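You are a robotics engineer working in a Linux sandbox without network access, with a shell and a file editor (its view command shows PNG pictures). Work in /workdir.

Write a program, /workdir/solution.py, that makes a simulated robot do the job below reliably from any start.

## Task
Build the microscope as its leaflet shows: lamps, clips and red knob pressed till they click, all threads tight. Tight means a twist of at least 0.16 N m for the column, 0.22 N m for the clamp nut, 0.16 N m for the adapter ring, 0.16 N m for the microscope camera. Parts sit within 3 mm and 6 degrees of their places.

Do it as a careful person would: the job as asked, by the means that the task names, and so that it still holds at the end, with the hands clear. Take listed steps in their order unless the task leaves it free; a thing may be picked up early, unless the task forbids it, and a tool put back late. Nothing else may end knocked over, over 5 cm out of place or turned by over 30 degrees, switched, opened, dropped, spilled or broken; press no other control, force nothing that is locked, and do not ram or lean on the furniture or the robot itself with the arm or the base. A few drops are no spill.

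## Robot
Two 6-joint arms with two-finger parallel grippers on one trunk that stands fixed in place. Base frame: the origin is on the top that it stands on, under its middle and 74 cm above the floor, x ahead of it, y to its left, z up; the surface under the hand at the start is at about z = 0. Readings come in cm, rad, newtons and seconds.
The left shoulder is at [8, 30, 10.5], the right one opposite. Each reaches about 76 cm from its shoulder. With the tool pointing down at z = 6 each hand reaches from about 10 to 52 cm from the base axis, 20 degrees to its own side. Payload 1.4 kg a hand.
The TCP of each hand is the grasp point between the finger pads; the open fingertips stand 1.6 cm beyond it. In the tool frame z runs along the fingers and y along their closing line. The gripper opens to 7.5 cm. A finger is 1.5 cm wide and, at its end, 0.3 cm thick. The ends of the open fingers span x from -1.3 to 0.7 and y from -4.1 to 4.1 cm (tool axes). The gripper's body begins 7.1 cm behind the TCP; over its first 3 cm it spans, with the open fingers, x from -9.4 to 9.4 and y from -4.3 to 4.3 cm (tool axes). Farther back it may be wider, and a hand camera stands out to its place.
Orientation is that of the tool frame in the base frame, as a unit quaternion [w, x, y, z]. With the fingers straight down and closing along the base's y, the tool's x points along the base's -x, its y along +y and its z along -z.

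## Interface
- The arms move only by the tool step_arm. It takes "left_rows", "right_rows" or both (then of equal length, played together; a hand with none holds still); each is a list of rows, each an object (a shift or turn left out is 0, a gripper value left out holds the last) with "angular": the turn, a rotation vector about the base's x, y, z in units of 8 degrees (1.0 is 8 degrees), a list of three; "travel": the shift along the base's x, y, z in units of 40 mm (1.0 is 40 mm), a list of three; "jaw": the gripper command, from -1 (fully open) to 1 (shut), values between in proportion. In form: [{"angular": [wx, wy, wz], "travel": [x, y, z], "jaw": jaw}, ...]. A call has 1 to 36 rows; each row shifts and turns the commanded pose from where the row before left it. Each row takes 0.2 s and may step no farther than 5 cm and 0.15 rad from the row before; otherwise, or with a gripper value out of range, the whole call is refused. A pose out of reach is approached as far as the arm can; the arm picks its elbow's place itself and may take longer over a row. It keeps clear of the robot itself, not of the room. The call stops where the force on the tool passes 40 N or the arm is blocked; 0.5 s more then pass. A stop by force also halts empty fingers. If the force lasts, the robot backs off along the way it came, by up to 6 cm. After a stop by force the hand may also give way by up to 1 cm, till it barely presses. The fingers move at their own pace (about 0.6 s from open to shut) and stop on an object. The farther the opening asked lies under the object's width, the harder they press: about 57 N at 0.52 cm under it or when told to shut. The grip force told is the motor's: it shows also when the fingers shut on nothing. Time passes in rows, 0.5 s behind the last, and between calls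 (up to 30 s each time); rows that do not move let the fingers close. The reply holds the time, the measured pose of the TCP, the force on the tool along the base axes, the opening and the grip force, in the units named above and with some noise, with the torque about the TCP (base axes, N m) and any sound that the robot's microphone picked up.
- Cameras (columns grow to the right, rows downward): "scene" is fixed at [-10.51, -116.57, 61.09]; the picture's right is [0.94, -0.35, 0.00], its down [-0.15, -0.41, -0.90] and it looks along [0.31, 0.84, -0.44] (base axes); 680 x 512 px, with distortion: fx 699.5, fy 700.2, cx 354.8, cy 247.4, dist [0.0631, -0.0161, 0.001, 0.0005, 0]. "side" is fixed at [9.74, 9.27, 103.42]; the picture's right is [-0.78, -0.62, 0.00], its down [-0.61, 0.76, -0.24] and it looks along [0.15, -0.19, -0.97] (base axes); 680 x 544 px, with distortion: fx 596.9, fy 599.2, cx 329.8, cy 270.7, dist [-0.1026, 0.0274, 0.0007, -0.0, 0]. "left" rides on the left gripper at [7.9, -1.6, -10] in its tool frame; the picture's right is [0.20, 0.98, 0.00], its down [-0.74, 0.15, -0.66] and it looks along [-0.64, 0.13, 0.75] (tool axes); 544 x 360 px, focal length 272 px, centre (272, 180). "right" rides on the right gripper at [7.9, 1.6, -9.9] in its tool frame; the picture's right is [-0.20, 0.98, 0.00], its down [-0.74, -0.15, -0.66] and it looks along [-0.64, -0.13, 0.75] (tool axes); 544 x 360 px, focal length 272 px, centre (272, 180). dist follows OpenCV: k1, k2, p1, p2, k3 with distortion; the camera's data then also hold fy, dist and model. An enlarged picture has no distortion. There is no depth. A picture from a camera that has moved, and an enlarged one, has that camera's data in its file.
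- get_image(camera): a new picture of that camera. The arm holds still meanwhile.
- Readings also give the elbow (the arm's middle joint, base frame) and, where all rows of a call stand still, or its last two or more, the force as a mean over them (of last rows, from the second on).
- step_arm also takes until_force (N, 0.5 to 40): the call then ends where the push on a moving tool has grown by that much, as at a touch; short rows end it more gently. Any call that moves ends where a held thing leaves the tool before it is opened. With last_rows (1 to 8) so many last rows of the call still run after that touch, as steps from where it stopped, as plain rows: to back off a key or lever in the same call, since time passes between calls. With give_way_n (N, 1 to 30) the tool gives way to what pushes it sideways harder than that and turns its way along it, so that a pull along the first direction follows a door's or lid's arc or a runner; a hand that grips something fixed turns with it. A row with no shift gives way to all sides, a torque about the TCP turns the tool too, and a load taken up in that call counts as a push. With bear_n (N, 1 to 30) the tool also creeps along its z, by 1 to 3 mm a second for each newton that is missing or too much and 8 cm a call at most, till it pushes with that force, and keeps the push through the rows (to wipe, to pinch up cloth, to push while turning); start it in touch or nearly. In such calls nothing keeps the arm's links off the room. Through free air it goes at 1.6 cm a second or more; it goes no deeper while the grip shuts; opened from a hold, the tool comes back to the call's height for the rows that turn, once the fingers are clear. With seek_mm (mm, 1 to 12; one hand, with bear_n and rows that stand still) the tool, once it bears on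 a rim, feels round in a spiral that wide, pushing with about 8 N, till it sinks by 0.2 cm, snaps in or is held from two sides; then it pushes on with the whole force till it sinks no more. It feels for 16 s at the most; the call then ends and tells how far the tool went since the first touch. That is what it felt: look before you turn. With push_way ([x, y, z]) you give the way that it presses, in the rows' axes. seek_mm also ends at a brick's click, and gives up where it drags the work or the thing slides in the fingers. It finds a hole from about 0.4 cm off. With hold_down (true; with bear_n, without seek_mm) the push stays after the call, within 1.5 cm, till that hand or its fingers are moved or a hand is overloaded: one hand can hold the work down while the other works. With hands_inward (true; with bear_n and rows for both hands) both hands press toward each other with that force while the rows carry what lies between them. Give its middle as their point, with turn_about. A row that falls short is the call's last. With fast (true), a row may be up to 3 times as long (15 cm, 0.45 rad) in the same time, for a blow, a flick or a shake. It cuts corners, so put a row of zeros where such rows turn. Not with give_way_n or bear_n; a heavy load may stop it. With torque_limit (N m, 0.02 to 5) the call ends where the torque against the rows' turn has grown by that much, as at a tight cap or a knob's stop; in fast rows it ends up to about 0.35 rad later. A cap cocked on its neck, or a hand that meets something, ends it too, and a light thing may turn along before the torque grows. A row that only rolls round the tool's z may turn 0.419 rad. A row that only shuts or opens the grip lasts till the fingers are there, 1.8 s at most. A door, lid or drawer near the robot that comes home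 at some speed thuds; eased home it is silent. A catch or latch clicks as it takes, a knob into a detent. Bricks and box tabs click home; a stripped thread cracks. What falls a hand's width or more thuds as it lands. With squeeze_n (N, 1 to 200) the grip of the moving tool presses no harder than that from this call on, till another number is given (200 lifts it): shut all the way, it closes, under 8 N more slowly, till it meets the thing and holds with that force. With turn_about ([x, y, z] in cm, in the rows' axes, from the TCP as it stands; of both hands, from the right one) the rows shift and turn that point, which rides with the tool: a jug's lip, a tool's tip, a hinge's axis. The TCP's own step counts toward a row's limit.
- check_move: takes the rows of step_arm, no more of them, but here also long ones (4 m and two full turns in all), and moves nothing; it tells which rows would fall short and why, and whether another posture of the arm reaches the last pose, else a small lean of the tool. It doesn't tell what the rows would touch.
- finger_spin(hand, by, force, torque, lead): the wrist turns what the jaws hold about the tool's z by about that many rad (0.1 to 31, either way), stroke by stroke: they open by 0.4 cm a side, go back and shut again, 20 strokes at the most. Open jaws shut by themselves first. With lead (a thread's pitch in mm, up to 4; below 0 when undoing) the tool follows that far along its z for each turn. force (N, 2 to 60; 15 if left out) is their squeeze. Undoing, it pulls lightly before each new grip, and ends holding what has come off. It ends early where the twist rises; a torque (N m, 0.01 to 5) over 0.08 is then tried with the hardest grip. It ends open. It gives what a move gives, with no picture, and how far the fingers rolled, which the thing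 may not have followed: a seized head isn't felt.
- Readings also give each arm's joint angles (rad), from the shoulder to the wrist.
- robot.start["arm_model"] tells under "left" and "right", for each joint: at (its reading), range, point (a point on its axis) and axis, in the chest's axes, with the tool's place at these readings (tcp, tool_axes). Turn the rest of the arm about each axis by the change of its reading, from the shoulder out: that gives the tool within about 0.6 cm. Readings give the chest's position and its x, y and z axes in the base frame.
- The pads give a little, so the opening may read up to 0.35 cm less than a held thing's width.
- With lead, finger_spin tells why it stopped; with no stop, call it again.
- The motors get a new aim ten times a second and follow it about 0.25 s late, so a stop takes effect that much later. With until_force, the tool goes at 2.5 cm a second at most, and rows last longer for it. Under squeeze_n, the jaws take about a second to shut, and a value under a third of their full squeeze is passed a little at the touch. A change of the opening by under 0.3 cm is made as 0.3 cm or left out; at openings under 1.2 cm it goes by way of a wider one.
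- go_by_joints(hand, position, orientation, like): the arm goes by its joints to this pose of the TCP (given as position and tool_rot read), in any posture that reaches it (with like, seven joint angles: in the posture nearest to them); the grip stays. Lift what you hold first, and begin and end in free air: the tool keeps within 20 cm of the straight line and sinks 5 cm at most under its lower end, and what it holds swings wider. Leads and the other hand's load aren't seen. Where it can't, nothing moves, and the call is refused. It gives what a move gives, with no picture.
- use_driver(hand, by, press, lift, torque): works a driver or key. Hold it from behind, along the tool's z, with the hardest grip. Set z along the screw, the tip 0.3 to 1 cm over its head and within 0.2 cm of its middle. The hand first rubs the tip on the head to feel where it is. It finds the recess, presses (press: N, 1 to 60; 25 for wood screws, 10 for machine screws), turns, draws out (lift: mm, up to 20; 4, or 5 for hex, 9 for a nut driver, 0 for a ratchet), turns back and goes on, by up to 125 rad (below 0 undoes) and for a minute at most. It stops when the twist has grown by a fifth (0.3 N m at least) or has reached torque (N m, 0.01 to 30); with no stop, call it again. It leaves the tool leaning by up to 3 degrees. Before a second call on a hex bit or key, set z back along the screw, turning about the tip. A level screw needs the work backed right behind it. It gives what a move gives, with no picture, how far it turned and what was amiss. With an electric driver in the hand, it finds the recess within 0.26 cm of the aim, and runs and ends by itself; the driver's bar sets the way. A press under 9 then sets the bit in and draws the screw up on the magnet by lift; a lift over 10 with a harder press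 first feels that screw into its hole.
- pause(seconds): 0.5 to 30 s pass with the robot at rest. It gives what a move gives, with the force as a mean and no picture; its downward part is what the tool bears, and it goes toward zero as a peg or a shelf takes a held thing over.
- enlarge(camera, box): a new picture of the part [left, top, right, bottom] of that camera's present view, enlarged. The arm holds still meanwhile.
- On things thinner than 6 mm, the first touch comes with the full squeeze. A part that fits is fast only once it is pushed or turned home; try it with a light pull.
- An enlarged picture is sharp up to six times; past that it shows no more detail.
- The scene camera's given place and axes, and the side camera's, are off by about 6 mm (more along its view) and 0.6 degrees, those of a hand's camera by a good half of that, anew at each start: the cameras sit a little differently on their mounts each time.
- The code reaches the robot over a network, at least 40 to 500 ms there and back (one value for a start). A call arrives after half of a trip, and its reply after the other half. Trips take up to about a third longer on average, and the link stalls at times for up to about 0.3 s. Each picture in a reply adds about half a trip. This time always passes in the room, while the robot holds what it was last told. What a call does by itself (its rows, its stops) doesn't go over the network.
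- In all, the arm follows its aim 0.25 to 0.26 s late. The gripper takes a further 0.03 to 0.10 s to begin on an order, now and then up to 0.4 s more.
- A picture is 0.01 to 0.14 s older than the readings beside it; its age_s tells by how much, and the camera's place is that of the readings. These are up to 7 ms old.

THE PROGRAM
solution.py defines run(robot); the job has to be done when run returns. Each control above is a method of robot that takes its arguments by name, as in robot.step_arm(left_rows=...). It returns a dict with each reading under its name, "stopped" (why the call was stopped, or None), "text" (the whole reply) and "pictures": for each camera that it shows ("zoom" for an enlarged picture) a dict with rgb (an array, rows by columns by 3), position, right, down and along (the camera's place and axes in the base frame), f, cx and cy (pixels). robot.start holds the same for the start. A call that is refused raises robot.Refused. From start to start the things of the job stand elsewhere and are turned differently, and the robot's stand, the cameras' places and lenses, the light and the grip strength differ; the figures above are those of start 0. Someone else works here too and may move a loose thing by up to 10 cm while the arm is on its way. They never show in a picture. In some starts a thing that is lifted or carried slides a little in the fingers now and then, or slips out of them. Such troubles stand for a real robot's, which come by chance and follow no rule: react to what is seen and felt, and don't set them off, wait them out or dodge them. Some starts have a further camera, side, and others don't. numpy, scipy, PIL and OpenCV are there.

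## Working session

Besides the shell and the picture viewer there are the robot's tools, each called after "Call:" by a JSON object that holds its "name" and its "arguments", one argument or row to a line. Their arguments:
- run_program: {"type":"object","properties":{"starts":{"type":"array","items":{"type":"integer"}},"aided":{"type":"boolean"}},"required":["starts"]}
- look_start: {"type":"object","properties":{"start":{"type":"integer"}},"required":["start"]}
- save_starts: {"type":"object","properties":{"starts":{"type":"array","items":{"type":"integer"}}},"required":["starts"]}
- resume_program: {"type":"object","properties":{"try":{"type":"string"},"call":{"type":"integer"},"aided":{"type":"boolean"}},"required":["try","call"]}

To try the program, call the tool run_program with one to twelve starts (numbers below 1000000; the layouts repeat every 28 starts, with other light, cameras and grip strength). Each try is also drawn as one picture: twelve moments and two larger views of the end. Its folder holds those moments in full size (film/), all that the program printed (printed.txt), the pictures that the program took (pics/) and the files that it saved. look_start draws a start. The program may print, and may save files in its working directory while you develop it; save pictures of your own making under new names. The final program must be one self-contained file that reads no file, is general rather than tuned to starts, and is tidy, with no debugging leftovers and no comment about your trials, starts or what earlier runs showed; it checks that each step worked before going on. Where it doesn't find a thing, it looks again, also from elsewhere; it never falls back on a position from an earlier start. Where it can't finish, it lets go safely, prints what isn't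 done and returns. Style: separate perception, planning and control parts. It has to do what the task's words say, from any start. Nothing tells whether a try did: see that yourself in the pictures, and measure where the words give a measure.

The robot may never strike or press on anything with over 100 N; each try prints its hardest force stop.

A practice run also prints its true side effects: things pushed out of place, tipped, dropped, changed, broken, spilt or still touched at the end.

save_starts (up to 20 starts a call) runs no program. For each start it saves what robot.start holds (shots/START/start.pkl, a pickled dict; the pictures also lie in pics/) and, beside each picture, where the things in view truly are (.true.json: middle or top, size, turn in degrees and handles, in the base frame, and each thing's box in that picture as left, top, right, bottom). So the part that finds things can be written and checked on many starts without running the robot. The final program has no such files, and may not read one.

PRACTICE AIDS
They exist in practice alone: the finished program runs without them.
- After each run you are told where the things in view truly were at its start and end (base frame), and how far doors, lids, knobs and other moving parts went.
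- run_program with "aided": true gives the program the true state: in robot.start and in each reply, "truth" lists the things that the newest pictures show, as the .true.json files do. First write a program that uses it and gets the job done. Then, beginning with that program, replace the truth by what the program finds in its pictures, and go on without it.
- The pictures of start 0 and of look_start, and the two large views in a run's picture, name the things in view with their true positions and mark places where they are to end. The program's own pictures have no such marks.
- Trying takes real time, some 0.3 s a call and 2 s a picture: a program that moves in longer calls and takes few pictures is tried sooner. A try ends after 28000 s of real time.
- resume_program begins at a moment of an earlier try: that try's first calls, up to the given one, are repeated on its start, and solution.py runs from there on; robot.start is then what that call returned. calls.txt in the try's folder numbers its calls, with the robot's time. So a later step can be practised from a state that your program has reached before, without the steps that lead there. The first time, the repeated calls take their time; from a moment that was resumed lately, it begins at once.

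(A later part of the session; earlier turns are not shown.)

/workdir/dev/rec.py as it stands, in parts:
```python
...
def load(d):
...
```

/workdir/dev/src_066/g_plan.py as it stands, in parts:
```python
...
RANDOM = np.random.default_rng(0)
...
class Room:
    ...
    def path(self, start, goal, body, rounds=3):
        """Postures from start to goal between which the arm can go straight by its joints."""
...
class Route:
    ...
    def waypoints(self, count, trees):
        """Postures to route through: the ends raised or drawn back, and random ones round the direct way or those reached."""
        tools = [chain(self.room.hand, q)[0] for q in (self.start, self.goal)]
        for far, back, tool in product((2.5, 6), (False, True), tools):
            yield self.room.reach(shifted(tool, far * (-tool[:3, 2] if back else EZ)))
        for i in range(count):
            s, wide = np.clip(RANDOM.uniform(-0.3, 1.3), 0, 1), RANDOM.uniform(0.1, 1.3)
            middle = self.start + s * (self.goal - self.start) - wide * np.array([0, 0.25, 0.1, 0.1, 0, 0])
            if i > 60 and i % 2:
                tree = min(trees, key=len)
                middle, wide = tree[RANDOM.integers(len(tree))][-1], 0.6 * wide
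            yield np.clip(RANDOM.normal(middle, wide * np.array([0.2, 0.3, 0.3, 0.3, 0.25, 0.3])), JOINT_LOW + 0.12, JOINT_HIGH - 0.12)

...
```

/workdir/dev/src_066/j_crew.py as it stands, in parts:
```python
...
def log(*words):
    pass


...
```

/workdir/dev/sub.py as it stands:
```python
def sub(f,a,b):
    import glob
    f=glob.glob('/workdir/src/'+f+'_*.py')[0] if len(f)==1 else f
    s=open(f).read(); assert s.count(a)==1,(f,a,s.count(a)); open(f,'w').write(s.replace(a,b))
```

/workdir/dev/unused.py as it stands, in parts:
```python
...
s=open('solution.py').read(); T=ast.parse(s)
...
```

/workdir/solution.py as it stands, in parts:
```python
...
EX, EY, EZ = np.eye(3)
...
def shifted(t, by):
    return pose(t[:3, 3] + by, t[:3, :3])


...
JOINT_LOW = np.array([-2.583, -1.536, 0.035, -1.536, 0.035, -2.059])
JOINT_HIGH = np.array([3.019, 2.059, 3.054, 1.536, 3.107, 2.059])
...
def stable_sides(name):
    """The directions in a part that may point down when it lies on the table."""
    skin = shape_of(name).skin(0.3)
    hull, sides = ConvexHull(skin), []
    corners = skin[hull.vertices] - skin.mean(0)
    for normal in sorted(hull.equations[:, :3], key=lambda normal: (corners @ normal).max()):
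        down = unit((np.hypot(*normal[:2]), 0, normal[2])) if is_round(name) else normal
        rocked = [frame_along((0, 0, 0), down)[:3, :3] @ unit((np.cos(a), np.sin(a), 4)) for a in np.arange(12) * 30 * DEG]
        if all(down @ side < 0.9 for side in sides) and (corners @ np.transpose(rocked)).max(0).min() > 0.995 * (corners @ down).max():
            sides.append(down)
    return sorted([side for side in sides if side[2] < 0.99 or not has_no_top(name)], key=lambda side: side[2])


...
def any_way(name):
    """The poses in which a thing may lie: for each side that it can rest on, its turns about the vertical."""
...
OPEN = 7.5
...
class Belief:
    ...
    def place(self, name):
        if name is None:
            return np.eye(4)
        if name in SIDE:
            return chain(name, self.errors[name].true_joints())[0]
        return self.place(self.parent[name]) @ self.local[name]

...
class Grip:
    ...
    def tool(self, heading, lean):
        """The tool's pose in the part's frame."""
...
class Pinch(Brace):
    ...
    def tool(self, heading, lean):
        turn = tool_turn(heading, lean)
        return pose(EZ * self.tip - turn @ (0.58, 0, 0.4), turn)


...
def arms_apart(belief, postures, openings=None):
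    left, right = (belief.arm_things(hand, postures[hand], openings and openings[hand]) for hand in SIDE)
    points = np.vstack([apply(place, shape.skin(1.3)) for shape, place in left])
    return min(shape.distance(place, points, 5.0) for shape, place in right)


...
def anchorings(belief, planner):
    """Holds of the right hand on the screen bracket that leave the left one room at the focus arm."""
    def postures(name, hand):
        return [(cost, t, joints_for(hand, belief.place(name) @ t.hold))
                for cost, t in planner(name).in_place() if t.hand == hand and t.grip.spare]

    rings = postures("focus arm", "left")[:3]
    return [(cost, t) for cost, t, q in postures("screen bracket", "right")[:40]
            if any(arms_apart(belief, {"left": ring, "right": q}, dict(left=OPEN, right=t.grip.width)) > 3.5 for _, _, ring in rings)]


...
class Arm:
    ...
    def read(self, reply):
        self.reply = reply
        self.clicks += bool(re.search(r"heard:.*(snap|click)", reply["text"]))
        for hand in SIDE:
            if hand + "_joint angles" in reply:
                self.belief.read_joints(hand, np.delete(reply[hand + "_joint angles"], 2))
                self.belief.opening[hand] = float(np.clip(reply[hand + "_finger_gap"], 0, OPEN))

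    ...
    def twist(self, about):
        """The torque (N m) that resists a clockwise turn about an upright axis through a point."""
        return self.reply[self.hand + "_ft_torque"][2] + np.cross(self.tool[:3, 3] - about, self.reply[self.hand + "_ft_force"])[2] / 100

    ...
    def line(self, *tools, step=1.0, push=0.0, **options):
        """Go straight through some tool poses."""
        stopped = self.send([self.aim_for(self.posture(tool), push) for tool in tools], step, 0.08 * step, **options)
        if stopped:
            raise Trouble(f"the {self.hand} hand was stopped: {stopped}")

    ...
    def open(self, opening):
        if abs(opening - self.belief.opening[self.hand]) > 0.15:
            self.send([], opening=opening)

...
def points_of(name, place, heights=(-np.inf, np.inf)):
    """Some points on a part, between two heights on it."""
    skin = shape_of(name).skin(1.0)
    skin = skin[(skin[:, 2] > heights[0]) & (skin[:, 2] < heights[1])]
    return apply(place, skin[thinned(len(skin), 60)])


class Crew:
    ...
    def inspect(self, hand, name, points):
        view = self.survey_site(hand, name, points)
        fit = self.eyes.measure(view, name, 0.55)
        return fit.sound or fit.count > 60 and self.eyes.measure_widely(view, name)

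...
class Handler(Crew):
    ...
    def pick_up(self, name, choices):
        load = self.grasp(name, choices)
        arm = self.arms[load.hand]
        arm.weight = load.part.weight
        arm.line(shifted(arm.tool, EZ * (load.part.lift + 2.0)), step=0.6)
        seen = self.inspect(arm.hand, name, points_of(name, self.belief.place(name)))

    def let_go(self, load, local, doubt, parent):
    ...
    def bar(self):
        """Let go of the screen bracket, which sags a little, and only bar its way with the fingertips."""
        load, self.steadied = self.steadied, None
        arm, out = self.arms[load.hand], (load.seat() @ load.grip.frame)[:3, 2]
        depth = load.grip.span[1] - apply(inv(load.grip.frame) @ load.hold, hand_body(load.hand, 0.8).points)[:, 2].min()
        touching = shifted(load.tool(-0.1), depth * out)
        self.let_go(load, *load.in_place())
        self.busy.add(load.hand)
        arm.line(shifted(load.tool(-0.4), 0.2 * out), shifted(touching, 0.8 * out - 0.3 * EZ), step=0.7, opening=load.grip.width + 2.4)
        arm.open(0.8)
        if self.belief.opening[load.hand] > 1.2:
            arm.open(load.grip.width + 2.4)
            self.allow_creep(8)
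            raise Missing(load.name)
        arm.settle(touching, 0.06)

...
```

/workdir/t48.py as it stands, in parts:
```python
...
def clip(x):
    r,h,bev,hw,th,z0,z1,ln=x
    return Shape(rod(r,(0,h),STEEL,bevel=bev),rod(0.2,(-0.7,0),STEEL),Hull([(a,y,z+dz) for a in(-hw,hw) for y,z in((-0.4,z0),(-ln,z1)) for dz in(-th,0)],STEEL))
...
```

```bash
cd /workdir && grep -n "all(down @ side" -B1 -A1 src/*.py | cut -c1-200; grep -n "RANDOM.normal(middle" -B1 src/g_plan.py && python - <<'E'
import sys,glob; sys.path.insert(0,'dev')
from sub import sub
sub('k','''        seen = self.inspect(arm.hand, name, points_of(name, self.belief.place(name)))
        log("in hand", seen,''','''        self.inspect(arm.hand, name, points_of(name, self.belief.place(name)))
        log("in hand",''')
f=[f for f in glob.glob('/workdir/src/*.py') if 'all(down @ side' in open(f).read()][0]
sub(f,'''if all(down @ side < 0.9 for side in sides) and (corners @ np.transpose(rocked)).max(0).min() > 0.995 * (corners @ down).max():''',
'''is_steady = (corners @ np.transpose(rocked)).max(0).min() > 0.995 * (corners @ down).max()
        if is_steady and all(down @ side < 0.9 for side in sides):''')
sub('g','''yield np.clip(RANDOM.normal(middle, wide * np.array([0.2, 0.3, 0.3, 0.3, 0.25, 0.3])), JOINT_LOW + 0.12, JOINT_HIGH - 0.12)''',
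'''q = RANDOM.normal(middle, wide * np.array([0.2, 0.3, 0.3, 0.3, 0.25, 0.3]))
            yield np.clip(q, JOINT_LOW + 0.12, JOINT_HIGH - 0.12)''')
sub('h','''            if any(arms_apart(belief, {"left": ring, "right": q}, dict(left=OPEN, right=t.grip.width)) > 3.5 for _, _, ring in rings)]''',
'''            if any(arms_apart(belief, dict(left=ring, right=q), dict(left=OPEN, right=t.grip.width)) > 3.5
                   for _, _, ring in rings)]''')
sub('i','''        return self.reply[self.hand + "_ft_torque"][2] + np.cross(self.tool[:3, 3] - about, self.reply[self.hand + "_ft_force"])[2] / 100''',
'''        force, torque = self.reply[self.hand + "_ft_force"], self.reply[self.hand + "_ft_torque"]
        return torque[2] + np.cross(self.tool[:3, 3] - about, force)[2] / 100''')
sub('k','''        arm.line(shifted(load.tool(-0.4), 0.2 * out), shifted(touching, 0.8 * out - 0.3 * EZ), step=0.7, opening=load.grip.width + 2.4)''',
'''        arm.line(shifted(load.tool(-0.4), 0.2 * out), shifted(touching, 0.8 * out - 0.3 * EZ), step=0.7,
                 opening=load.grip.width + 2.4)''')
E
python dev/build.py && python dev/unused.py && grep -n "is_steady = " -B8 -A5 solution.py && grep -n "q = RANDOM.normal" -B14 -A3 solution.py && python -c "
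import solution as s
print([len(s.any_way(n)) for n in ('nut','monitor','clip 1')])" && rm -rf dev/src_068 && cp -r src dev/src_068 && cp solution.py dev/solution_068.py
```

```text
src/c_kit.py-127-        rocked = [frame_along((0, 0, 0), down)[:3, :3] @ unit((np.cos(a), np.sin(a), 4)) for a in np.arange(12) * 30 * DEG]
src/c_kit.py:128:        if all(down @ side < 0.9 for side in sides) and (corners @ np.transpose(rocked)).max(0).min() > 0.995 * (corners @ down).max():
src/c_kit.py-129-            sides.append(down)
203-                middle, wide = tree[RANDOM.integers(len(tree))][-1], 0.6 * wide
204:            yield np.clip(RANDOM.normal(middle, wide * np.array([0.2, 0.3, 0.3, 0.3, 0.25, 0.3])), JOINT_LOW + 0.12, JOINT_HIGH - 0.12)
3581 lines
unused local prepare {'taking'}
undefined set()
555-def stable_sides(name):
556-    """The directions in a part that may point down when it lies on the table."""
557-    skin = shape_of(name).skin(0.3)
558-    hull, sides = ConvexHull(skin), []
559-    corners = skin[hull.vertices] - skin.mean(0)
560-    for normal in sorted(hull.equations[:, :3], key=lambda normal: (corners @ normal).max()):
561-        down = unit((np.hypot(*normal[:2]), 0, normal[2])) if is_round(name) else normal
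562-        rocked = [frame_along((0, 0, 0), down)[:3, :3] @ unit((np.cos(a), np.sin(a), 4)) for a in np.arange(12) * 30 * DEG]
563:        is_steady = (corners @ np.transpose(rocked)).max(0).min() > 0.995 * (corners @ down).max()
564-        if is_steady and all(down @ side < 0.9 for side in sides):
565-            sides.append(down)
566-    return sorted([side for side in sides if side[2] < 0.99 or not has_no_top(name)], key=lambda side: side[2])
567-
568-
1514-            s, safe = s + (spare + 0.25 * self.wanted) / length, s
1515-        return b
1516-
1517-    def waypoints(self, count, trees):
1518-        """Postures to route through: the ends raised or drawn back, and random ones round the direct way or those reached."""
1519-        tools = [chain(self.room.hand, q)[0] for q in (self.start, self.goal)]
1520-        for far, back, tool in product((2.5, 6), (False, True), tools):
1521-            yield self.room.reach(shifted(tool, far * (-tool[:3, 2] if back else EZ)))
1522-        for i in range(count):
1523-            s, wide = np.clip(RANDOM.uniform(-0.3, 1.3), 0, 1), RANDOM.uniform(0.1, 1.3)
1524-            middle = self.start + s * (self.goal - self.start) - wide * np.array([0, 0.25, 0.1, 0.1, 0, 0])
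1525-            if i > 60 and i % 2:
1526-                tree = min(trees, key=len)
1527-                middle, wide = tree[RANDOM.integers(len(tree))][-1], 0.6 * wide
1528:            q = RANDOM.normal(middle, wide * np.array([0.2, 0.3, 0.3, 0.3, 0.25, 0.3]))
1529-            yield np.clip(q, JOINT_LOW + 0.12, JOINT_HIGH - 0.12)
1530-
1531-    def is_open(self, q):
[4, 6, 7]
```

Call:
{"name": "run_program", "arguments": {
  "starts": [152,153,154,155,156,157,158,159,160,161,162,163]
}}

```text
start 152: the program ran to its end; ended at 2437 s after 1587 calls; force stops 0; side effects: none; picture: runs/068_start152/film.png
truly, at the start (base frame, cm): microscope base middle [35.5, -6.1, 2.0], turned -92.0 degrees; stage plate middle [26.8, -38.7, 1.8], turned -94.0 degrees; collar middle [23.8, 18.1, 0.6], turned -102.0 degrees; lamp bracket middle [30.0, 8.2, 1.0], turned -94.0 degrees; ring light middle [44.4, -20.5, 1.1], turned -65.0 degrees; spacer tube middle [31.8, 15.4, 2.3], turned -81.0 degrees; focus arm middle [30.8, -21.3, 2.0], turned -90.0 degrees; screen bracket middle [43.5, 13.7, 0.9], turned -87.0 degrees; brass washer middle [29.0, -30.6, 1.7], turned -94.0 degrees; zoom lens middle [34.0, 21.4, 4.8], turned -85.0 degrees; small monitor middle [42.2, -40.7, 4.4], turned -94.0 degrees; stage clip middle [35.2, -39.7, 1.9], turned -94.0 degrees; spot lamp middle [35.3, -30.0, 4.4], turned -94.0 degrees; stage clip middle [34.9, -44.2, 1.9], turned -94.0 degrees; spot lamp middle [35.0, -34.7, 4.4], turned -94.0 degrees; dimmer knob middle [37.0, 16.3, 0.9], turned -90.0 degrees
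truly, at the end (base frame, cm): microscope base middle [35.6, -6.1, 2.0], turned -93.0 degrees; stage plate middle [33.1, -6.1, 2.3], turned 40.0 degrees; collar middle [43.1, -6.5, 8.2], turned -145.0 degrees; lamp bracket middle [37.3, -6.1, 9.8], turned -94.0 degrees; ring light middle [33.1, -5.8, 10.2], turned -37.0 degrees; spacer tube middle [43.1, -6.5, 13.0], turned -98.0 degrees; focus arm middle [37.7, -6.2, 17.2], turned -93.0 degrees; screen bracket middle [42.7, -13.3, 20.1], turned -93.0 degrees; brass washer middle [43.1, -6.5, 21.0], turned -60.0 degrees; zoom lens middle [33.1, -5.9, 17.0], turned -14.0 degrees; small monitor middle [42.6, -15.8, 23.4], turned -93.0 degrees; stage clip middle [35.7, -3.9, 3.1], turned -93.0 degrees; spot lamp middle [38.9, -0.5, 5.6], turned -93.0 degrees; stage clip middle [35.5, -8.3, 3.1], turned -93.0 degrees; spot lamp middle [38.4, -12.1, 5.6], turned -92.0 degrees; dimmer knob middle [26.8, -11.6, 3.2], turned -133.0 degrees
  112 s  The knob is home.
  185 s  The plate is home.
  224 s  The clip 1 is home.
  280 s  The clip 2 is home.
  328 s  The lamp 1 is home.
  372 s  The lamp 2 is home.
  562 s  The column is home.
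  601 s  The collar is home.
  641 s  The lamp bracket is home.
  684 s  The spacer is home.
  719 s  The ring light is home.
  756 s  The focus arm is home.
  797 s  The screen bracket is home.
  828 s  The washer is home.
 1243 s  The nut is home.
 1261 s  Setback: the left arm was stopped on its way: stopped in row 4 (left hand): the held thing left the tool; the commanded pose is now the measured one.
 1311 s  The lens is home.
 1498 s  The adapter is home.
 2137 s  Setback: the arms don't stay true when the nut is tightened.
 2313 s  The camera is home.
 2422 s  The monitor is home.
 2437 s  The microscope is built.

start 153: the program ran to its end; ended at 2315 s after 1213 calls; force stops 0; side effects: none; picture: runs/068_start153/film.png
truly, at the start (base frame, cm): microscope base middle [29.3, -8.0, 2.0], turned -86.0 degrees; stage plate middle [28.9, -39.1, 1.8], turned -85.0 degrees; collar middle [14.2, 6.8, 0.6], turned -76.0 degrees; lamp bracket middle [31.6, 6.6, 1.0], turned -87.0 degrees; ring light middle [46.0, -21.0, 1.1], turned -97.0 degrees; spacer tube middle [27.7, 15.0, 2.3], turned -72.0 degrees; focus arm middle [29.6, -21.2, 2.0], turned -90.0 degrees; screen bracket middle [46.3, 3.7, 0.9], turned -98.0 degrees; brass washer middle [29.8, -30.8, 1.7], turned -85.0 degrees; zoom lens middle [37.7, 27.0, 4.8], turned -107.0 degrees; small monitor middle [44.3, -38.9, 4.4], turned -85.0 degrees; stage clip middle [37.3, -39.0, 1.9], turned -85.0 degrees; spot lamp middle [36.0, -29.3, 4.4], turned -85.0 degrees; stage clip middle [37.6, -43.4, 1.9], turned -85.0 degrees; spot lamp middle [36.4, -34.0, 4.4], turned -85.0 degrees; dimmer knob middle [33.3, 14.8, 0.9], turned -80.0 degrees
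truly, at the end (base frame, cm): microscope base middle [29.3, -7.9, 2.0], turned -86.0 degrees; stage plate middle [26.8, -8.1, 2.3], turned -86.0 degrees; collar middle [36.8, -7.4, 8.2], turned -126.0 degrees; lamp bracket middle [31.0, -7.7, 9.8], turned -87.0 degrees; ring light middle [26.8, -8.0, 10.1], turned -64.0 degrees; spacer tube middle [36.8, -7.4, 13.0], turned -62.0 degrees; focus arm middle [31.4, -7.8, 17.2], turned -87.0 degrees; screen bracket middle [37.2, -14.3, 20.1], turned -87.0 degrees; brass washer middle [36.9, -7.5, 21.0], turned -46.0 degrees; zoom lens middle [26.8, -8.1, 17.0], turned 163.0 degrees; small monitor middle [37.3, -16.9, 23.4], turned -87.0 degrees; stage clip middle [29.2, -5.8, 3.1], turned -85.0 degrees; spot lamp middle [32.0, -1.9, 5.6], turned -86.0 degrees; stage clip middle [29.5, -10.1, 3.1], turned -86.0 degrees; spot lamp middle [32.8, -13.5, 5.6], turned -86.0 degrees; dimmer knob middle [21.3, -14.3, 3.2], turned 158.0 degrees
  147 s  The knob is home.
  198 s  The plate is home.
  240 s  The clip 1 is home.
  291 s  The clip 2 is home.
  353 s  The lamp 1 is home.
  406 s  The lamp 2 is home.
  604 s  The column is home.
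  652 s  The collar is home.
  709 s  The lamp bracket is home.
  760 s  The spacer is home.
  805 s  The ring light is home.
  852 s  The focus arm is home.
  901 s  The screen bracket is home.
  944 s  The washer is home.
 1349 s  The nut is home.
 1399 s  The lens is home.
 1603 s  The adapter is home.
 2074 s  The camera is home.
 2124 s  Setback: the left arm was stopped on its way: the arm would meet the other arm.
 2285 s  The monitor is home.
 2315 s  The microscope is built.

start 154: the program ran to its end; ended at 2035 s after 1294 calls; force stops 0; side effects: none; picture: runs/068_start154/film.png
truly, at the start (base frame, cm): microscope base middle [35.4, -6.3, 2.0], turned -86.0 degrees; stage plate middle [32.4, -37.7, 1.8], turned -93.0 degrees; collar middle [13.1, 2.8, 0.6], turned -61.0 degrees; lamp bracket middle [29.3, 8.9, 1.0], turned -92.0 degrees; ring light middle [44.2, -20.0, 1.1], turned -97.0 degrees; spacer tube middle [31.3, 15.6, 2.3], turned -86.0 degrees; focus arm middle [30.7, -21.3, 2.0], turned -89.0 degrees; screen bracket middle [45.0, 17.0, 0.9], turned -107.0 degrees; brass washer middle [34.4, -29.6, 1.7], turned -93.0 degrees; zoom lens middle [31.4, 23.4, 4.8], turned -85.0 degrees; small monitor middle [47.7, -39.4, 4.4], turned -93.0 degrees; stage clip middle [40.7, -38.6, 1.9], turned -93.0 degrees; spot lamp middle [40.7, -28.9, 4.4], turned -93.0 degrees; stage clip middle [40.5, -43.1, 1.9], turned -93.0 degrees; spot lamp middle [40.5, -33.6, 4.4], turned -93.0 degrees; dimmer knob middle [37.2, 17.4, 0.9], turned -96.0 degrees
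truly, at the end (base frame, cm): microscope base middle [35.4, -6.3, 2.0], turned -86.0 degrees; stage plate middle [32.9, -6.5, 2.3], turned 45.0 degrees; collar middle [42.9, -5.8, 8.2], turned -111.0 degrees; lamp bracket middle [37.1, -6.2, 9.8], turned -87.0 degrees; ring light middle [33.0, -6.4, 10.2], turned -147.0 degrees; spacer tube middle [42.9, -5.9, 13.0], turned -134.0 degrees; focus arm middle [37.5, -6.2, 17.2], turned -87.0 degrees; screen bracket middle [43.3, -12.7, 20.1], turned -87.0 degrees; brass washer middle [42.9, -5.9, 21.0], turned -96.0 degrees; zoom lens middle [33.0, -6.4, 17.0], turned -18.0 degrees; small monitor middle [43.4, -15.2, 23.4], turned -87.0 degrees; stage clip middle [35.3, -4.1, 3.1], turned -86.0 degrees; spot lamp middle [38.1, -0.3, 5.6], turned -86.0 degrees; stage clip middle [35.5, -8.5, 3.1], turned -87.0 degrees; spot lamp middle [38.8, -11.9, 5.6], turned -87.0 degrees; dimmer knob middle [27.3, -12.6, 3.2], turned 164.0 degrees
  108 s  The knob is home.
  148 s  The plate is home.
  190 s  The clip 1 is home.
  226 s  The clip 2 is home.
  269 s  The lamp 1 is home.
  308 s  The lamp 2 is home.
  497 s  The column is home.
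  532 s  The collar is home.
  572 s  The lamp bracket is home.
  615 s  The spacer is home.
  650 s  The ring light is home.
  686 s  The focus arm is home.
  770 s  The screen bracket is home.
  804 s  The washer is home.
 1193 s  The nut is home.
 1230 s  The lens is home.
 1408 s  The adapter is home.
 1907 s  The camera is home.
 2019 s  The monitor is home.
 2035 s  The microscope is built.

start 155: the program ran to its end; ended at 2573 s after 1544 calls; force stops 0; side effects: none; picture: runs/068_start155/film.png
truly, at the start (base frame, cm): microscope base middle [31.6, -10.4, 2.0], turned -90.0 degrees; stage plate middle [18.5, -46.4, 1.8], turned -78.0 degrees; collar middle [19.9, 11.2, 0.6], turned -103.0 degrees; lamp bracket middle [24.8, 3.7, 1.0], turned -92.0 degrees; ring light middle [38.4, -26.7, 1.1], turned -86.0 degrees; spacer tube middle [13.7, -1.0, 2.3], turned -124.0 degrees; focus arm middle [20.4, -24.8, 2.0], turned -108.0 degrees; screen bracket middle [39.2, 7.9, 0.9], turned -88.0 degrees; brass washer middle [18.3, -38.0, 1.7], turned -78.0 degrees; zoom lens middle [26.3, 17.8, 4.8], turned -77.0 degrees; small monitor middle [33.7, -44.1, 4.4], turned -78.0 degrees; stage clip middle [26.8, -45.1, 1.9], turned -78.0 degrees; spot lamp middle [24.3, -35.7, 4.4], turned -78.0 degrees; stage clip middle [27.7, -49.5, 1.9], turned -78.0 degrees; spot lamp middle [25.3, -40.3, 4.4], turned -78.0 degrees; dimmer knob middle [33.9, 12.5, 0.9], turned -108.0 degrees
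truly, at the end (base frame, cm): microscope base middle [28.3, -11.9, 2.0], turned -85.0 degrees; stage plate middle [25.8, -12.1, 2.3], turned -13.0 degrees; collar middle [35.8, -11.2, 8.2], turned -153.0 degrees; lamp bracket middle [30.0, -11.7, 9.8], turned -85.0 degrees; ring light middle [25.9, -12.0, 10.2], turned -100.0 degrees; spacer tube middle [35.8, -11.2, 13.0], turned -151.0 degrees; focus arm middle [30.4, -11.6, 17.2], turned -86.0 degrees; screen bracket middle [36.4, -18.1, 20.1], turned -85.0 degrees; brass washer middle [35.8, -11.3, 21.0], turned 59.0 degrees; zoom lens middle [25.9, -11.9, 17.0], turned -90.0 degrees; small monitor middle [36.6, -20.6, 23.4], turned -85.0 degrees; stage clip middle [28.1, -9.6, 3.1], turned -87.0 degrees; spot lamp middle [30.8, -5.8, 5.6], turned -85.0 degrees; stage clip middle [28.5, -14.0, 3.1], turned -86.0 degrees; spot lamp middle [31.9, -17.4, 5.6], turned -85.0 degrees; dimmer knob middle [20.4, -18.4, 3.2], turned 143.0 degrees
   93 s  Setback: the base is not where it should be.
  138 s  The knob is home.
  189 s  The plate is home.
  242 s  The clip 1 is home.
  299 s  The clip 2 is home.
  299 s  Setback: no way to take the lamp 1.
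  311 s  Setback: no way to take the lamp 1.
  400 s  The lamp 1 is home.
  451 s  The lamp 2 is home.
  635 s  The column is home.
  674 s  The collar is home.
  720 s  The lamp bracket is home.
  766 s  The spacer is home.
  807 s  The ring light is home.
  847 s  The focus arm is home.
  891 s  The screen bracket is home.
  929 s  The washer is home.
 1280 s  The nut is home.
 1324 s  The lens is home.
 1518 s  The adapter is home.
 1868 s  Setback: the focus arm is not where it should be.
 2286 s  Setback: the arms don't stay true when the nut is tightened.
 2370 s  The camera is home.
 2473 s  Setback: no hold in which the monitor can be put home.
 2559 s  The monitor is home.
 2573 s  The microscope is built.

start 156: the program ran to its end; ended at 2723 s after 1344 calls; force stops 0; side effects: none; picture: runs/068_start156/film.png
truly, at the start (base frame, cm): microscope base middle [36.2, -8.0, 2.0], turned -87.0 degrees; stage plate middle [19.7, -42.5, 1.8], turned -91.0 degrees; collar middle [12.5, 5.8, 0.6], turned -91.0 degrees; lamp bracket middle [31.1, 7.1, 1.0], turned -80.0 degrees; ring light middle [37.6, -26.1, 1.1], turned -84.0 degrees; spacer tube middle [30.3, 15.4, 2.3], turned -127.0 degrees; focus arm middle [25.2, -24.0, 2.0], turned -77.0 degrees; screen bracket middle [44.1, 11.7, 0.9], turned -91.0 degrees; brass washer middle [21.5, -34.4, 1.7], turned -91.0 degrees; zoom lens middle [33.9, 23.5, 4.8], turned -76.0 degrees; small monitor middle [35.0, -43.9, 4.4], turned -91.0 degrees; stage clip middle [28.0, -43.2, 1.9], turned -91.0 degrees; spot lamp middle [27.8, -33.5, 4.4], turned -91.0 degrees; stage clip middle [27.9, -47.7, 1.9], turned -91.0 degrees; spot lamp middle [27.7, -38.2, 4.4], turned -91.0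 degrees; dimmer knob middle [38.3, 16.0, 0.9], turned -94.0 degrees
truly, at the end (base frame, cm): microscope base middle [36.2, -8.1, 2.0], turned -87.0 degrees; stage plate middle [33.7, -8.2, 2.3], turned -14.0 degrees; collar middle [43.7, -7.6, 8.2], turned -166.0 degrees; lamp bracket middle [37.9, -7.8, 9.8], turned -88.0 degrees; ring light middle [33.7, -8.0, 10.1], turned 21.0 degrees; spacer tube middle [43.7, -7.6, 13.0], turned -153.0 degrees; focus arm middle [38.2, -7.9, 17.2], turned -88.0 degrees; screen bracket middle [43.9, -14.5, 20.1], turned -88.0 degrees; brass washer middle [43.7, -7.7, 21.0], turned 22.0 degrees; zoom lens middle [33.7, -8.0, 17.0], turned -86.0 degrees; small monitor middle [43.9, -17.1, 23.4], turned -88.0 degrees; stage clip middle [36.0, -5.9, 3.1], turned -86.0 degrees; spot lamp middle [38.9, -2.1, 5.6], turned -87.0 degrees; stage clip middle [36.3, -10.3, 3.1], turned -86.0 degrees; spot lamp middle [39.5, -13.7, 5.6], turned -87.0 degrees; dimmer knob middle [28.0, -14.3, 3.2], turned -156.0 degrees
  190 s  The knob is home.
  249 s  The plate is home.
  311 s  The clip 1 is home.
  366 s  The clip 2 is home.
  433 s  The lamp 1 is home.
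  503 s  The lamp 2 is home.
  742 s  The column is home.
  792 s  The collar is home.
  852 s  The lamp bracket is home.
  917 s  The spacer is home.
  924 s  Setback: the ring light is not where it should be.
  996 s  The ring light is home.
 1046 s  The focus arm is home.
 1102 s  The screen bracket is home.
 1148 s  The washer is home.
 1629 s  The nut is home.
 1686 s  The lens is home.
 1901 s  The adapter is home.
 2545 s  The camera is home.
 2705 s  The monitor is home.
 2723 s  The microscope is built.

start 157: the program ran to its end; ended at 2210 s after 1322 calls; force stops 0; side effects: none; picture: runs/068_start157/film.png
truly, at the start (base frame, cm): microscope base middle [30.4, -7.2, 2.0], turned -86.0 degrees; stage plate middle [27.9, -39.9, 1.8], turned -80.0 degrees; collar middle [15.4, 3.3, 0.6], turned -80.0 degrees; lamp bracket middle [29.3, 7.8, 1.0], turned -89.0 degrees; ring light middle [43.3, -20.2, 1.1], turned -90.0 degrees; spacer tube middle [28.0, 18.0, 2.3], turned -72.0 degrees; focus arm middle [29.1, -20.4, 2.0], turned -90.0 degrees; screen bracket middle [46.1, 9.4, 0.9], turned -90.0 degrees; brass washer middle [28.1, -31.6, 1.7], turned -80.0 degrees; zoom lens middle [41.6, 26.4, 4.8], turned -87.0 degrees; small monitor middle [43.2, -38.3, 4.4], turned -80.0 degrees; stage clip middle [36.2, -39.0, 1.9], turned -80.0 degrees; spot lamp middle [34.1, -29.5, 4.4], turned -80.0 degrees; stage clip middle [37.0, -43.4, 1.9], turned -80.0 degrees; spot lamp middle [34.9, -34.1, 4.4], turned -80.0 degrees; dimmer knob middle [36.3, 15.4, 0.9], turned -77.0 degrees
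truly, at the end (base frame, cm): microscope base middle [30.4, -7.2, 2.0], turned -86.0 degrees; stage plate middle [28.0, -7.3, 2.3], turned 57.0 degrees; collar middle [37.9, -6.7, 8.2], turned -58.0 degrees; lamp bracket middle [32.1, -7.0, 9.8], turned -87.0 degrees; ring light middle [28.0, -7.3, 10.2], turned -58.0 degrees; spacer tube middle [37.9, -6.7, 13.0], turned -108.0 degrees; focus arm middle [32.5, -7.0, 17.2], turned -87.0 degrees; screen bracket middle [38.3, -13.5, 20.1], turned -87.0 degrees; brass washer middle [38.0, -6.7, 21.0], turned -39.0 degrees; zoom lens middle [28.0, -7.3, 17.0], turned -71.0 degrees; small monitor middle [38.4, -16.1, 23.4], turned -87.0 degrees; stage clip middle [30.3, -5.0, 3.1], turned -85.0 degrees; spot lamp middle [33.1, -1.2, 5.6], turned -87.0 degrees; stage clip middle [30.6, -9.4, 3.1], turned -86.0 degrees; spot lamp middle [33.8, -12.8, 5.6], turned -86.0 degrees; dimmer knob middle [22.3, -13.5, 3.2], turned -57.0 degrees
  135 s  The knob is home.
  178 s  The plate is home.
  218 s  The clip 1 is home.
  260 s  The clip 2 is home.
  313 s  The lamp 1 is home.
  352 s  The lamp 2 is home.
  524 s  The column is home.
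  568 s  The collar is home.
  614 s  The lamp bracket is home.
  660 s  The spacer is home.
  701 s  The ring light is home.
  738 s  The focus arm is home.
  782 s  The screen bracket is home.
  814 s  The washer is home.
  823 s  Setback: the nut is not where it should be.
 1254 s  The nut is home.
 1293 s  The lens is home.
 1486 s  The adapter is home.
 2043 s  The camera is home.
 2193 s  The monitor is home.
 2210 s  The microscope is built.

start 158: the program ran to its end; ended at 2500 s after 1461 calls; force stops 0; side effects: none; picture: runs/068_start158/film.png
truly, at the start (base frame, cm): microscope base middle [33.9, -7.3, 2.0], turned -87.0 degrees; stage plate middle [31.4, -38.2, 1.8], turned -98.0 degrees; collar middle [18.0, 10.4, 0.6], turned -103.0 degrees; lamp bracket middle [30.1, 8.2, 1.0], turned -83.0 degrees; ring light middle [44.1, -20.8, 1.1], turned -91.0 degrees; spacer tube middle [30.4, 15.8, 2.3], turned -104.0 degrees; focus arm middle [28.4, -21.0, 2.0], turned -91.0 degrees; screen bracket middle [45.7, 12.8, 0.9], turned -92.0 degrees; brass washer middle [34.1, -30.3, 1.7], turned -98.0 degrees; zoom lens middle [32.3, 23.0, 4.8], turned -107.0 degrees; small monitor middle [46.4, -41.4, 4.4], turned -98.0 degrees; stage clip middle [39.6, -39.9, 1.9], turned -98.0 degrees; spot lamp middle [40.5, -30.2, 4.4], turned -98.0 degrees; stage clip middle [38.9, -44.4, 1.9], turned -98.0 degrees; spot lamp middle [39.8, -34.9, 4.4], turned -98.0 degrees; dimmer knob middle [38.2, 17.4, 0.9], turned -120.0 degrees
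truly, at the end (base frame, cm): microscope base middle [33.9, -7.3, 2.0], turned -87.0 degrees; stage plate middle [31.5, -7.4, 2.3], turned 22.0 degrees; collar middle [41.4, -7.0, 8.2], turned -157.0 degrees; lamp bracket middle [35.7, -7.2, 9.8], turned -88.0 degrees; ring light middle [31.5, -7.4, 10.2], turned -108.0 degrees; spacer tube middle [41.4, -7.0, 13.0], turned -88.0 degrees; focus arm middle [36.0, -7.2, 17.2], turned -88.0 degrees; screen bracket middle [41.6, -13.9, 20.1], turned -88.0 degrees; brass washer middle [41.5, -7.1, 21.0], turned -89.0 degrees; zoom lens middle [31.4, -7.4, 17.0], turned -16.0 degrees; small monitor middle [41.7, -16.4, 23.4], turned -88.0 degrees; stage clip middle [33.8, -5.1, 3.1], turned -88.0 degrees; spot lamp middle [36.7, -1.4, 5.6], turned -88.0 degrees; stage clip middle [34.0, -9.5, 3.1], turned -87.0 degrees; spot lamp middle [37.2, -13.0, 5.6], turned -87.0 degrees; dimmer knob middle [25.7, -13.5, 3.2], turned -101.0 degrees
  135 s  The knob is home.
  184 s  The plate is home.
  227 s  The clip 1 is home.
  276 s  The clip 2 is home.
  335 s  The lamp 1 is home.
  393 s  The lamp 2 is home.
  638 s  The column is home.
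  680 s  The collar is home.
  730 s  The lamp bracket is home.
  784 s  The spacer is home.
  846 s  The ring light is home.
  892 s  The focus arm is home.
  938 s  The screen bracket is home.
  986 s  The washer is home.
 1446 s  The nut is home.
 1492 s  The lens is home.
 1680 s  The adapter is home.
 2328 s  The camera is home.
 2475 s  The monitor is home.
 2500 s  The microscope is built.

start 159: the program ran to its end; ended at 3084 s after 1729 calls; force stops 0; side effects: none; picture: runs/068_start159/film.png
truly, at the start (base frame, cm): microscope base middle [31.8, -10.8, 2.0], turned -88.0 degrees; stage plate middle [24.2, -46.3, 1.8], turned -93.0 degrees; collar middle [18.6, 10.4, 0.6], turned -113.0 degrees; lamp bracket middle [31.0, 2.8, 1.0], turned -92.0 degrees; ring light middle [42.5, -25.6, 1.1], turned -91.0 degrees; spacer tube middle [31.7, 13.4, 2.3], turned -106.0 degrees; focus arm middle [28.6, -25.0, 2.0], turned -95.0 degrees; screen bracket middle [44.9, 8.7, 0.9], turned -89.0 degrees; brass washer middle [26.2, -38.2, 1.7], turned -93.0 degrees; zoom lens middle [40.3, 21.6, 4.8], turned -107.0 degrees; small monitor middle [39.6, -48.0, 4.4], turned -93.0 degrees; stage clip middle [32.6, -47.2, 1.9], turned -93.0 degrees; spot lamp middle [32.6, -37.5, 4.4], turned -93.0 degrees; stage clip middle [32.4, -51.7, 1.9], turned -93.0 degrees; spot lamp middle [32.4, -42.2, 4.4], turned -93.0 degrees; dimmer knob middle [26.7, 12.3, 0.9], turned -77.0 degrees
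truly, at the end (base frame, cm): microscope base middle [31.9, -10.8, 2.0], turned -88.0 degrees; stage plate middle [29.4, -10.9, 2.3], turned -41.0 degrees; collar middle [39.4, -10.5, 8.2], turned -163.0 degrees; lamp bracket middle [33.6, -10.6, 9.8], turned -89.0 degrees; ring light middle [29.4, -10.7, 10.1], turned -58.0 degrees; spacer tube middle [39.4, -10.5, 13.0], turned -171.0 degrees; focus arm middle [33.9, -10.7, 17.2], turned -89.0 degrees; screen bracket middle [39.5, -17.4, 20.2], turned -89.0 degrees; brass washer middle [39.4, -10.5, 21.0], turned -38.0 degrees; zoom lens middle [29.3, -10.8, 17.0], turned 161.0 degrees; small monitor middle [39.5, -19.9, 23.4], turned -89.0 degrees; stage clip middle [31.7, -8.6, 3.1], turned -88.0 degrees; spot lamp middle [34.7, -4.9, 5.6], turned -88.0 degrees; stage clip middle [31.9, -13.0, 3.1], turned -88.0 degrees; spot lamp middle [35.1, -16.5, 5.6], turned -88.0 degrees; dimmer knob middle [23.6, -16.9, 3.2], turned -32.0 degrees
  151 s  The knob is home.
  197 s  The plate is home.
  235 s  The clip 1 is home.
  286 s  The clip 2 is home.
  341 s  The lamp 1 is home.
  395 s  The lamp 2 is home.
  418 s  Setback: the left arm was stopped on its way: stopped in row 1 (right hand): the held thing left the tool; the commanded pose is now the measured one.
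  802 s  The column is home.
  846 s  The collar is home.
  900 s  The lamp bracket is home.
  959 s  The spacer is home.
 1002 s  The ring light is home.
 1054 s  The focus arm is home.
 1101 s  The screen bracket is home.
 1143 s  The washer is home.
 1206 s  Setback: no free path for the right arm.
 1565 s  The nut is home.
 1612 s  The lens is home.
 1805 s  The adapter is home.
 1821 s  Setback: the camera is not where it should be.
 2343 s  Setback: the screen bracket is not where it should be.
 2850 s  The camera is home.
 2930 s  Setback: no free path for the right arm.
 3070 s  The monitor is home.
 3084 s  The microscope is built.

start 160: the program ran to its end; ended at 2330 s after 1414 calls; force stops 0; side effects: none; picture: runs/068_start160/film.png
truly, at the start (base frame, cm): microscope base middle [29.7, -8.0, 2.0], turned -90.0 degrees; stage plate middle [22.6, -39.4, 1.8], turned -100.0 degrees; collar middle [25.5, 14.6, 0.6], turned -82.0 degrees; lamp bracket middle [31.6, 5.6, 1.0], turned -88.0 degrees; ring light middle [35.5, -21.2, 1.1], turned -91.0 degrees; spacer tube middle [30.7, 15.4, 2.3], turned -93.0 degrees; focus arm middle [22.3, -22.4, 2.0], turned -89.0 degrees; screen bracket middle [45.7, 14.2, 0.9], turned -95.0 degrees; brass washer middle [25.6, -31.6, 1.7], turned -100.0 degrees; zoom lens middle [38.2, 27.2, 4.8], turned -116.0 degrees; small monitor middle [37.6, -43.1, 4.4], turned -100.0 degrees; stage clip middle [30.7, -41.4, 1.9], turned -100.0 degrees; spot lamp middle [32.0, -31.8, 4.4], turned -100.0 degrees; stage clip middle [29.9, -45.8, 1.9], turned -100.0 degrees; spot lamp middle [31.2, -36.4, 4.4], turned -100.0 degrees; dimmer knob middle [37.2, 13.8, 0.9], turned -107.0 degrees
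truly, at the end (base frame, cm): microscope base middle [29.7, -8.0, 2.0], turned -90.0 degrees; stage plate middle [27.2, -7.9, 2.3], turned 28.0 degrees; collar middle [37.1, -8.0, 8.2], turned -87.0 degrees; lamp bracket middle [31.4, -7.9, 9.8], turned -91.0 degrees; ring light middle [27.2, -7.9, 10.2], turned -120.0 degrees; spacer tube middle [37.2, -8.1, 13.0], turned -98.0 degrees; focus arm middle [31.7, -7.9, 17.2], turned -91.0 degrees; screen bracket middle [37.0, -14.9, 20.1], turned -92.0 degrees; brass washer middle [37.2, -8.1, 21.0], turned -48.0 degrees; zoom lens middle [27.2, -7.8, 17.0], turned -80.0 degrees; small monitor middle [36.9, -17.4, 23.4], turned -92.0 degrees; stage clip middle [29.7, -5.8, 3.1], turned -90.0 degrees; spot lamp middle [32.8, -2.2, 5.6], turned -91.0 degrees; stage clip middle [29.6, -10.2, 3.1], turned -90.0 degrees; spot lamp middle [32.7, -13.8, 5.6], turned -92.0 degrees; dimmer knob middle [21.1, -13.7, 3.2], turned 143.0 degrees
  136 s  The knob is home.
  182 s  The plate is home.
  232 s  The clip 1 is home.
  276 s  The clip 2 is home.
  322 s  The lamp 1 is home.
  377 s  The lamp 2 is home.
  542 s  The column is home.
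  586 s  The collar is home.
  629 s  The lamp bracket is home.
  674 s  The spacer is home.
  711 s  The ring light is home.
  749 s  The focus arm is home.
  831 s  The screen bracket is home.
  873 s  The washer is home.
  882 s  Setback: the nut is not where it should be.
 1263 s  The nut is home.
 1301 s  The lens is home.
 1487 s  The adapter is home.
 2161 s  The camera is home.
 2321 s  The monitor is home.
 2330 s  The microscope is built.

start 161: the program ran to its end; ended at 2253 s after 1318 calls; force stops 0; side effects: none; picture: runs/068_start161/film.png
truly, at the start (base frame, cm): microscope base middle [29.7, -6.0, 2.0], turned -89.0 degrees; stage plate middle [28.1, -38.3, 1.8], turned -93.0 degrees; collar middle [13.7, 11.0, 0.6], turned -88.0 degrees; lamp bracket middle [28.6, 8.0, 1.0], turned -91.0 degrees; ring light middle [39.6, -19.4, 1.1], turned -81.0 degrees; spacer tube middle [28.8, 18.9, 2.3], turned -117.0 degrees; focus arm middle [21.3, -20.4, 2.0], turned -106.0 degrees; screen bracket middle [42.3, 17.4, 0.9], turned -80.0 degrees; brass washer middle [30.2, -30.2, 1.7], turned -93.0 degrees; zoom lens middle [35.1, 22.0, 4.8], turned -80.0 degrees; small monitor middle [43.4, -40.1, 4.4], turned -93.0 degrees; stage clip middle [36.4, -39.2, 1.9], turned -93.0 degrees; spot lamp middle [36.5, -29.5, 4.4], turned -93.0 degrees; stage clip middle [36.2, -43.7, 1.9], turned -93.0 degrees; spot lamp middle [36.3, -34.2, 4.4], turned -93.0 degrees; dimmer knob middle [36.5, 16.6, 0.9], turned -90.0 degrees
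truly, at the end (base frame, cm): microscope base middle [29.7, -6.0, 2.0], turned -89.0 degrees; stage plate middle [27.2, -6.1, 2.3], turned -67.0 degrees; collar middle [37.2, -5.9, 8.2], turned -142.0 degrees; lamp bracket middle [31.4, -6.0, 9.8], turned -90.0 degrees; ring light middle [27.2, -5.9, 10.1], turned -87.0 degrees; spacer tube middle [37.2, -6.0, 13.0], turned -157.0 degrees; focus arm middle [31.7, -6.0, 17.2], turned -90.0 degrees; screen bracket middle [37.2, -12.8, 20.1], turned -90.0 degrees; brass washer middle [37.2, -5.9, 21.0], turned -76.0 degrees; zoom lens middle [27.2, -6.0, 17.0], turned -82.0 degrees; small monitor middle [37.1, -15.4, 23.4], turned -90.0 degrees; stage clip middle [29.6, -3.8, 3.1], turned -89.0 degrees; spot lamp middle [32.7, -0.2, 5.6], turned -90.0 degrees; stage clip middle [29.7, -8.2, 3.1], turned -89.0 degrees; spot lamp middle [32.8, -11.8, 5.6], turned -90.0 degrees; dimmer knob middle [21.2, -11.9, 3.2], turned -94.0 degrees
  149 s  The knob is home.
  196 s  The plate is home.
  245 s  The clip 1 is home.
  282 s  The clip 2 is home.
  344 s  The lamp 1 is home.
  392 s  The lamp 2 is home.
  582 s  The column is home.
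  623 s  The collar is home.
  664 s  The lamp bracket is home.
  672 s  Setback: the spacer is not where it should be.
  731 s  The spacer is home.
  765 s  The ring light is home.
  809 s  The focus arm is home.
  891 s  The screen bracket is home.
  931 s  The washer is home.
 1280 s  The nut is home.
 1320 s  The lens is home.
 1524 s  The adapter is home.
 2082 s  The camera is home.
 2239 s  The monitor is home.
 2252 s  The microscope is built.

start 162: the program ran to its end; ended at 2778 s after 1408 calls; force stops 0; side effects: none; picture: runs/068_start162/film.png
truly, at the start (base frame, cm): microscope base middle [29.2, -6.7, 2.0], turned -86.0 degrees; stage plate middle [23.7, -40.6, 1.8], turned -78.0 degrees; collar middle [12.6, 6.9, 0.6], turned -110.0 degrees; lamp bracket middle [31.5, 8.3, 1.0], turned -86.0 degrees; ring light middle [42.5, -20.5, 1.1], turned -89.0 degrees; spacer tube middle [24.2, 19.2, 2.3], turned -103.0 degrees; focus arm middle [29.5, -20.6, 2.0], turned -90.0 degrees; screen bracket middle [44.4, 15.5, 0.9], turned -89.0 degrees; brass washer middle [23.6, -32.2, 1.7], turned -78.0 degrees; zoom lens middle [36.2, 22.8, 4.8], turned -87.0 degrees; small monitor middle [39.0, -38.4, 4.4], turned -78.0 degrees; stage clip middle [32.0, -39.4, 1.9], turned -78.0 degrees; spot lamp middle [29.6, -30.0, 4.4], turned -78.0 degrees; stage clip middle [32.9, -43.8, 1.9], turned -78.0 degrees; spot lamp middle [30.5, -34.6, 4.4], turned -78.0 degrees; dimmer knob middle [31.1, 17.0, 0.9], turned -87.0 degrees
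truly, at the end (base frame, cm): microscope base middle [29.4, -6.8, 2.0], turned -85.0 degrees; stage plate middle [26.9, -7.1, 2.3], turned -48.0 degrees; collar middle [36.9, -6.1, 8.2], turned -158.0 degrees; lamp bracket middle [31.1, -6.6, 9.8], turned -86.0 degrees; ring light middle [26.9, -6.8, 10.1], turned -89.0 degrees; spacer tube middle [36.9, -6.1, 13.0], turned -78.0 degrees; focus arm middle [31.5, -6.6, 17.2], turned -85.0 degrees; screen bracket middle [37.5, -13.0, 20.1], turned -85.0 degrees; brass washer middle [36.9, -6.2, 21.0], turned -7.0 degrees; zoom lens middle [26.9, -7.1, 17.0], turned -167.0 degrees; small monitor middle [37.8, -15.5, 23.4], turned -85.0 degrees; stage clip middle [29.2, -4.7, 3.1], turned -84.0 degrees; spot lamp middle [31.9, -0.8, 5.6], turned -85.0 degrees; stage clip middle [29.6, -9.1, 3.1], turned -84.0 degrees; spot lamp middle [33.0, -12.3, 5.6], turned -86.0 degrees; dimmer knob middle [21.5, -13.4, 3.2], turned 154.0 degrees
  150 s  The knob is home.
  209 s  The plate is home.
  254 s  The clip 1 is home.
  303 s  The clip 2 is home.
  357 s  The lamp 1 is home.
  425 s  The lamp 2 is home.
  645 s  The column is home.
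  703 s  The collar is home.
  755 s  The lamp bracket is home.
  815 s  The spacer is home.
  859 s  The ring light is home.
  912 s  The focus arm is home.
 1007 s  The screen bracket is home.
 1057 s  The washer is home.
 1458 s  The nut is home.
 1509 s  The lens is home.
 1726 s  The adapter is home.
 2103 s  Setback: the focus arm is not where it should be.
 2546 s  The camera is home.
 2757 s  The monitor is home.
 2778 s  The microscope is built.

start 163: the program ran to its end; ended at 2326 s after 1348 calls; force stops 0; side effects: none; picture: runs/068_start163/film.png
truly, at the start (base frame, cm): microscope base middle [31.1, -6.2, 2.0], turned -87.0 degrees; stage plate middle [22.4, -41.4, 1.8], turned -86.0 degrees; collar middle [16.8, 17.1, 0.6], turned -122.0 degrees; lamp bracket middle [29.7, 7.7, 1.0], turned -90.0 degrees; ring light middle [41.7, -22.3, 1.1], turned -114.0 degrees; spacer tube middle [30.1, 16.6, 2.3], turned -64.0 degrees; focus arm middle [23.2, -20.4, 2.0], turned -100.0 degrees; screen bracket middle [43.6, 14.3, 0.9], turned -90.0 degrees; brass washer middle [23.5, -33.2, 1.7], turned -86.0 degrees; zoom lens middle [38.5, 27.2, 4.8], turned -96.0 degrees; small monitor middle [37.9, -41.4, 4.4], turned -86.0 degrees; stage clip middle [30.8, -41.4, 1.9], turned -86.0 degrees; spot lamp middle [29.7, -31.7, 4.4], turned -86.0 degrees; stage clip middle [31.1, -45.9, 1.9], turned -86.0 degrees; spot lamp middle [30.1, -36.4, 4.4], turned -86.0 degrees; dimmer knob middle [35.2, 16.0, 0.9], turned -92.0 degrees
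truly, at the end (base frame, cm): microscope base middle [31.1, -6.2, 2.0], turned -87.0 degrees; stage plate middle [28.6, -6.3, 2.3], turned -26.0 degrees; collar middle [38.6, -5.7, 8.2], turned -159.0 degrees; lamp bracket middle [32.8, -6.0, 9.8], turned -87.0 degrees; ring light middle [28.6, -6.3, 10.2], turned -119.0 degrees; spacer tube middle [38.6, -5.7, 13.0], turned -125.0 degrees; focus arm middle [33.1, -6.0, 17.2], turned -87.0 degrees; screen bracket middle [38.9, -12.6, 20.1], turned -87.0 degrees; brass washer middle [38.7, -5.8, 21.0], turned -2.0 degrees; zoom lens middle [28.6, -6.3, 17.0], turned 3.0 degrees; small monitor middle [39.0, -15.1, 23.4], turned -87.0 degrees; stage clip middle [31.0, -4.0, 3.1], turned -87.0 degrees; spot lamp middle [33.8, -0.2, 5.6], turned -87.0 degrees; stage clip middle [31.2, -8.4, 3.1], turned -85.0 degrees; spot lamp middle [34.5, -11.8, 5.6], turned -87.0 degrees; dimmer knob middle [23.0, -12.4, 3.2], turned 168.0 degrees
  136 s  The knob is home.
  192 s  The plate is home.
  238 s  The clip 1 is home.
  276 s  The clip 2 is home.
  330 s  The lamp 1 is home.
  384 s  The lamp 2 is home.
  567 s  The column is home.
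  611 s  The collar is home.
  662 s  The lamp bracket is home.
  708 s  The spacer is home.
  751 s  The ring light is home.
  791 s  The focus arm is home.
  840 s  The screen bracket is home.
  876 s  The washer is home.
 1257 s  The nut is home.
 1305 s  The lens is home.
 1503 s  The adapter is home.
 2104 s  The camera is home.
 2227 s  Setback: the left hand doesn't get to its hold.
 2310 s  The monitor is home.
 2326 s  The microscope is built.
```

```bash
cd /workdir && cmp solution.py dev/solution_068.py && ls runs/068_start152 runs/068_start152/film && cat runs/068_start152/printed.txt | tail -3; ls runs/068_start152/film/*.json 2>/dev/null | head -3; python -c "
from PIL import Image; print(Image.open('runs/068_start152/film.png').size)"
```

```text
runs/068_start152:
calls.txt
film
film.png
pics
printed.txt
solution.py

runs/068_start152/film:
00_0s.png
01_56s.png
02_136s.png
03_219s.png
04_344s.png
05_530s.png
06_817s.png
07_1008s.png
08_1247s.png
09_1545s.png
10_2003s.png
11_2437s.png
 2313 s  The camera is home.
 2422 s  The monitor is home.
 2437 s  The microscope is built.
(1280, 1000)
```

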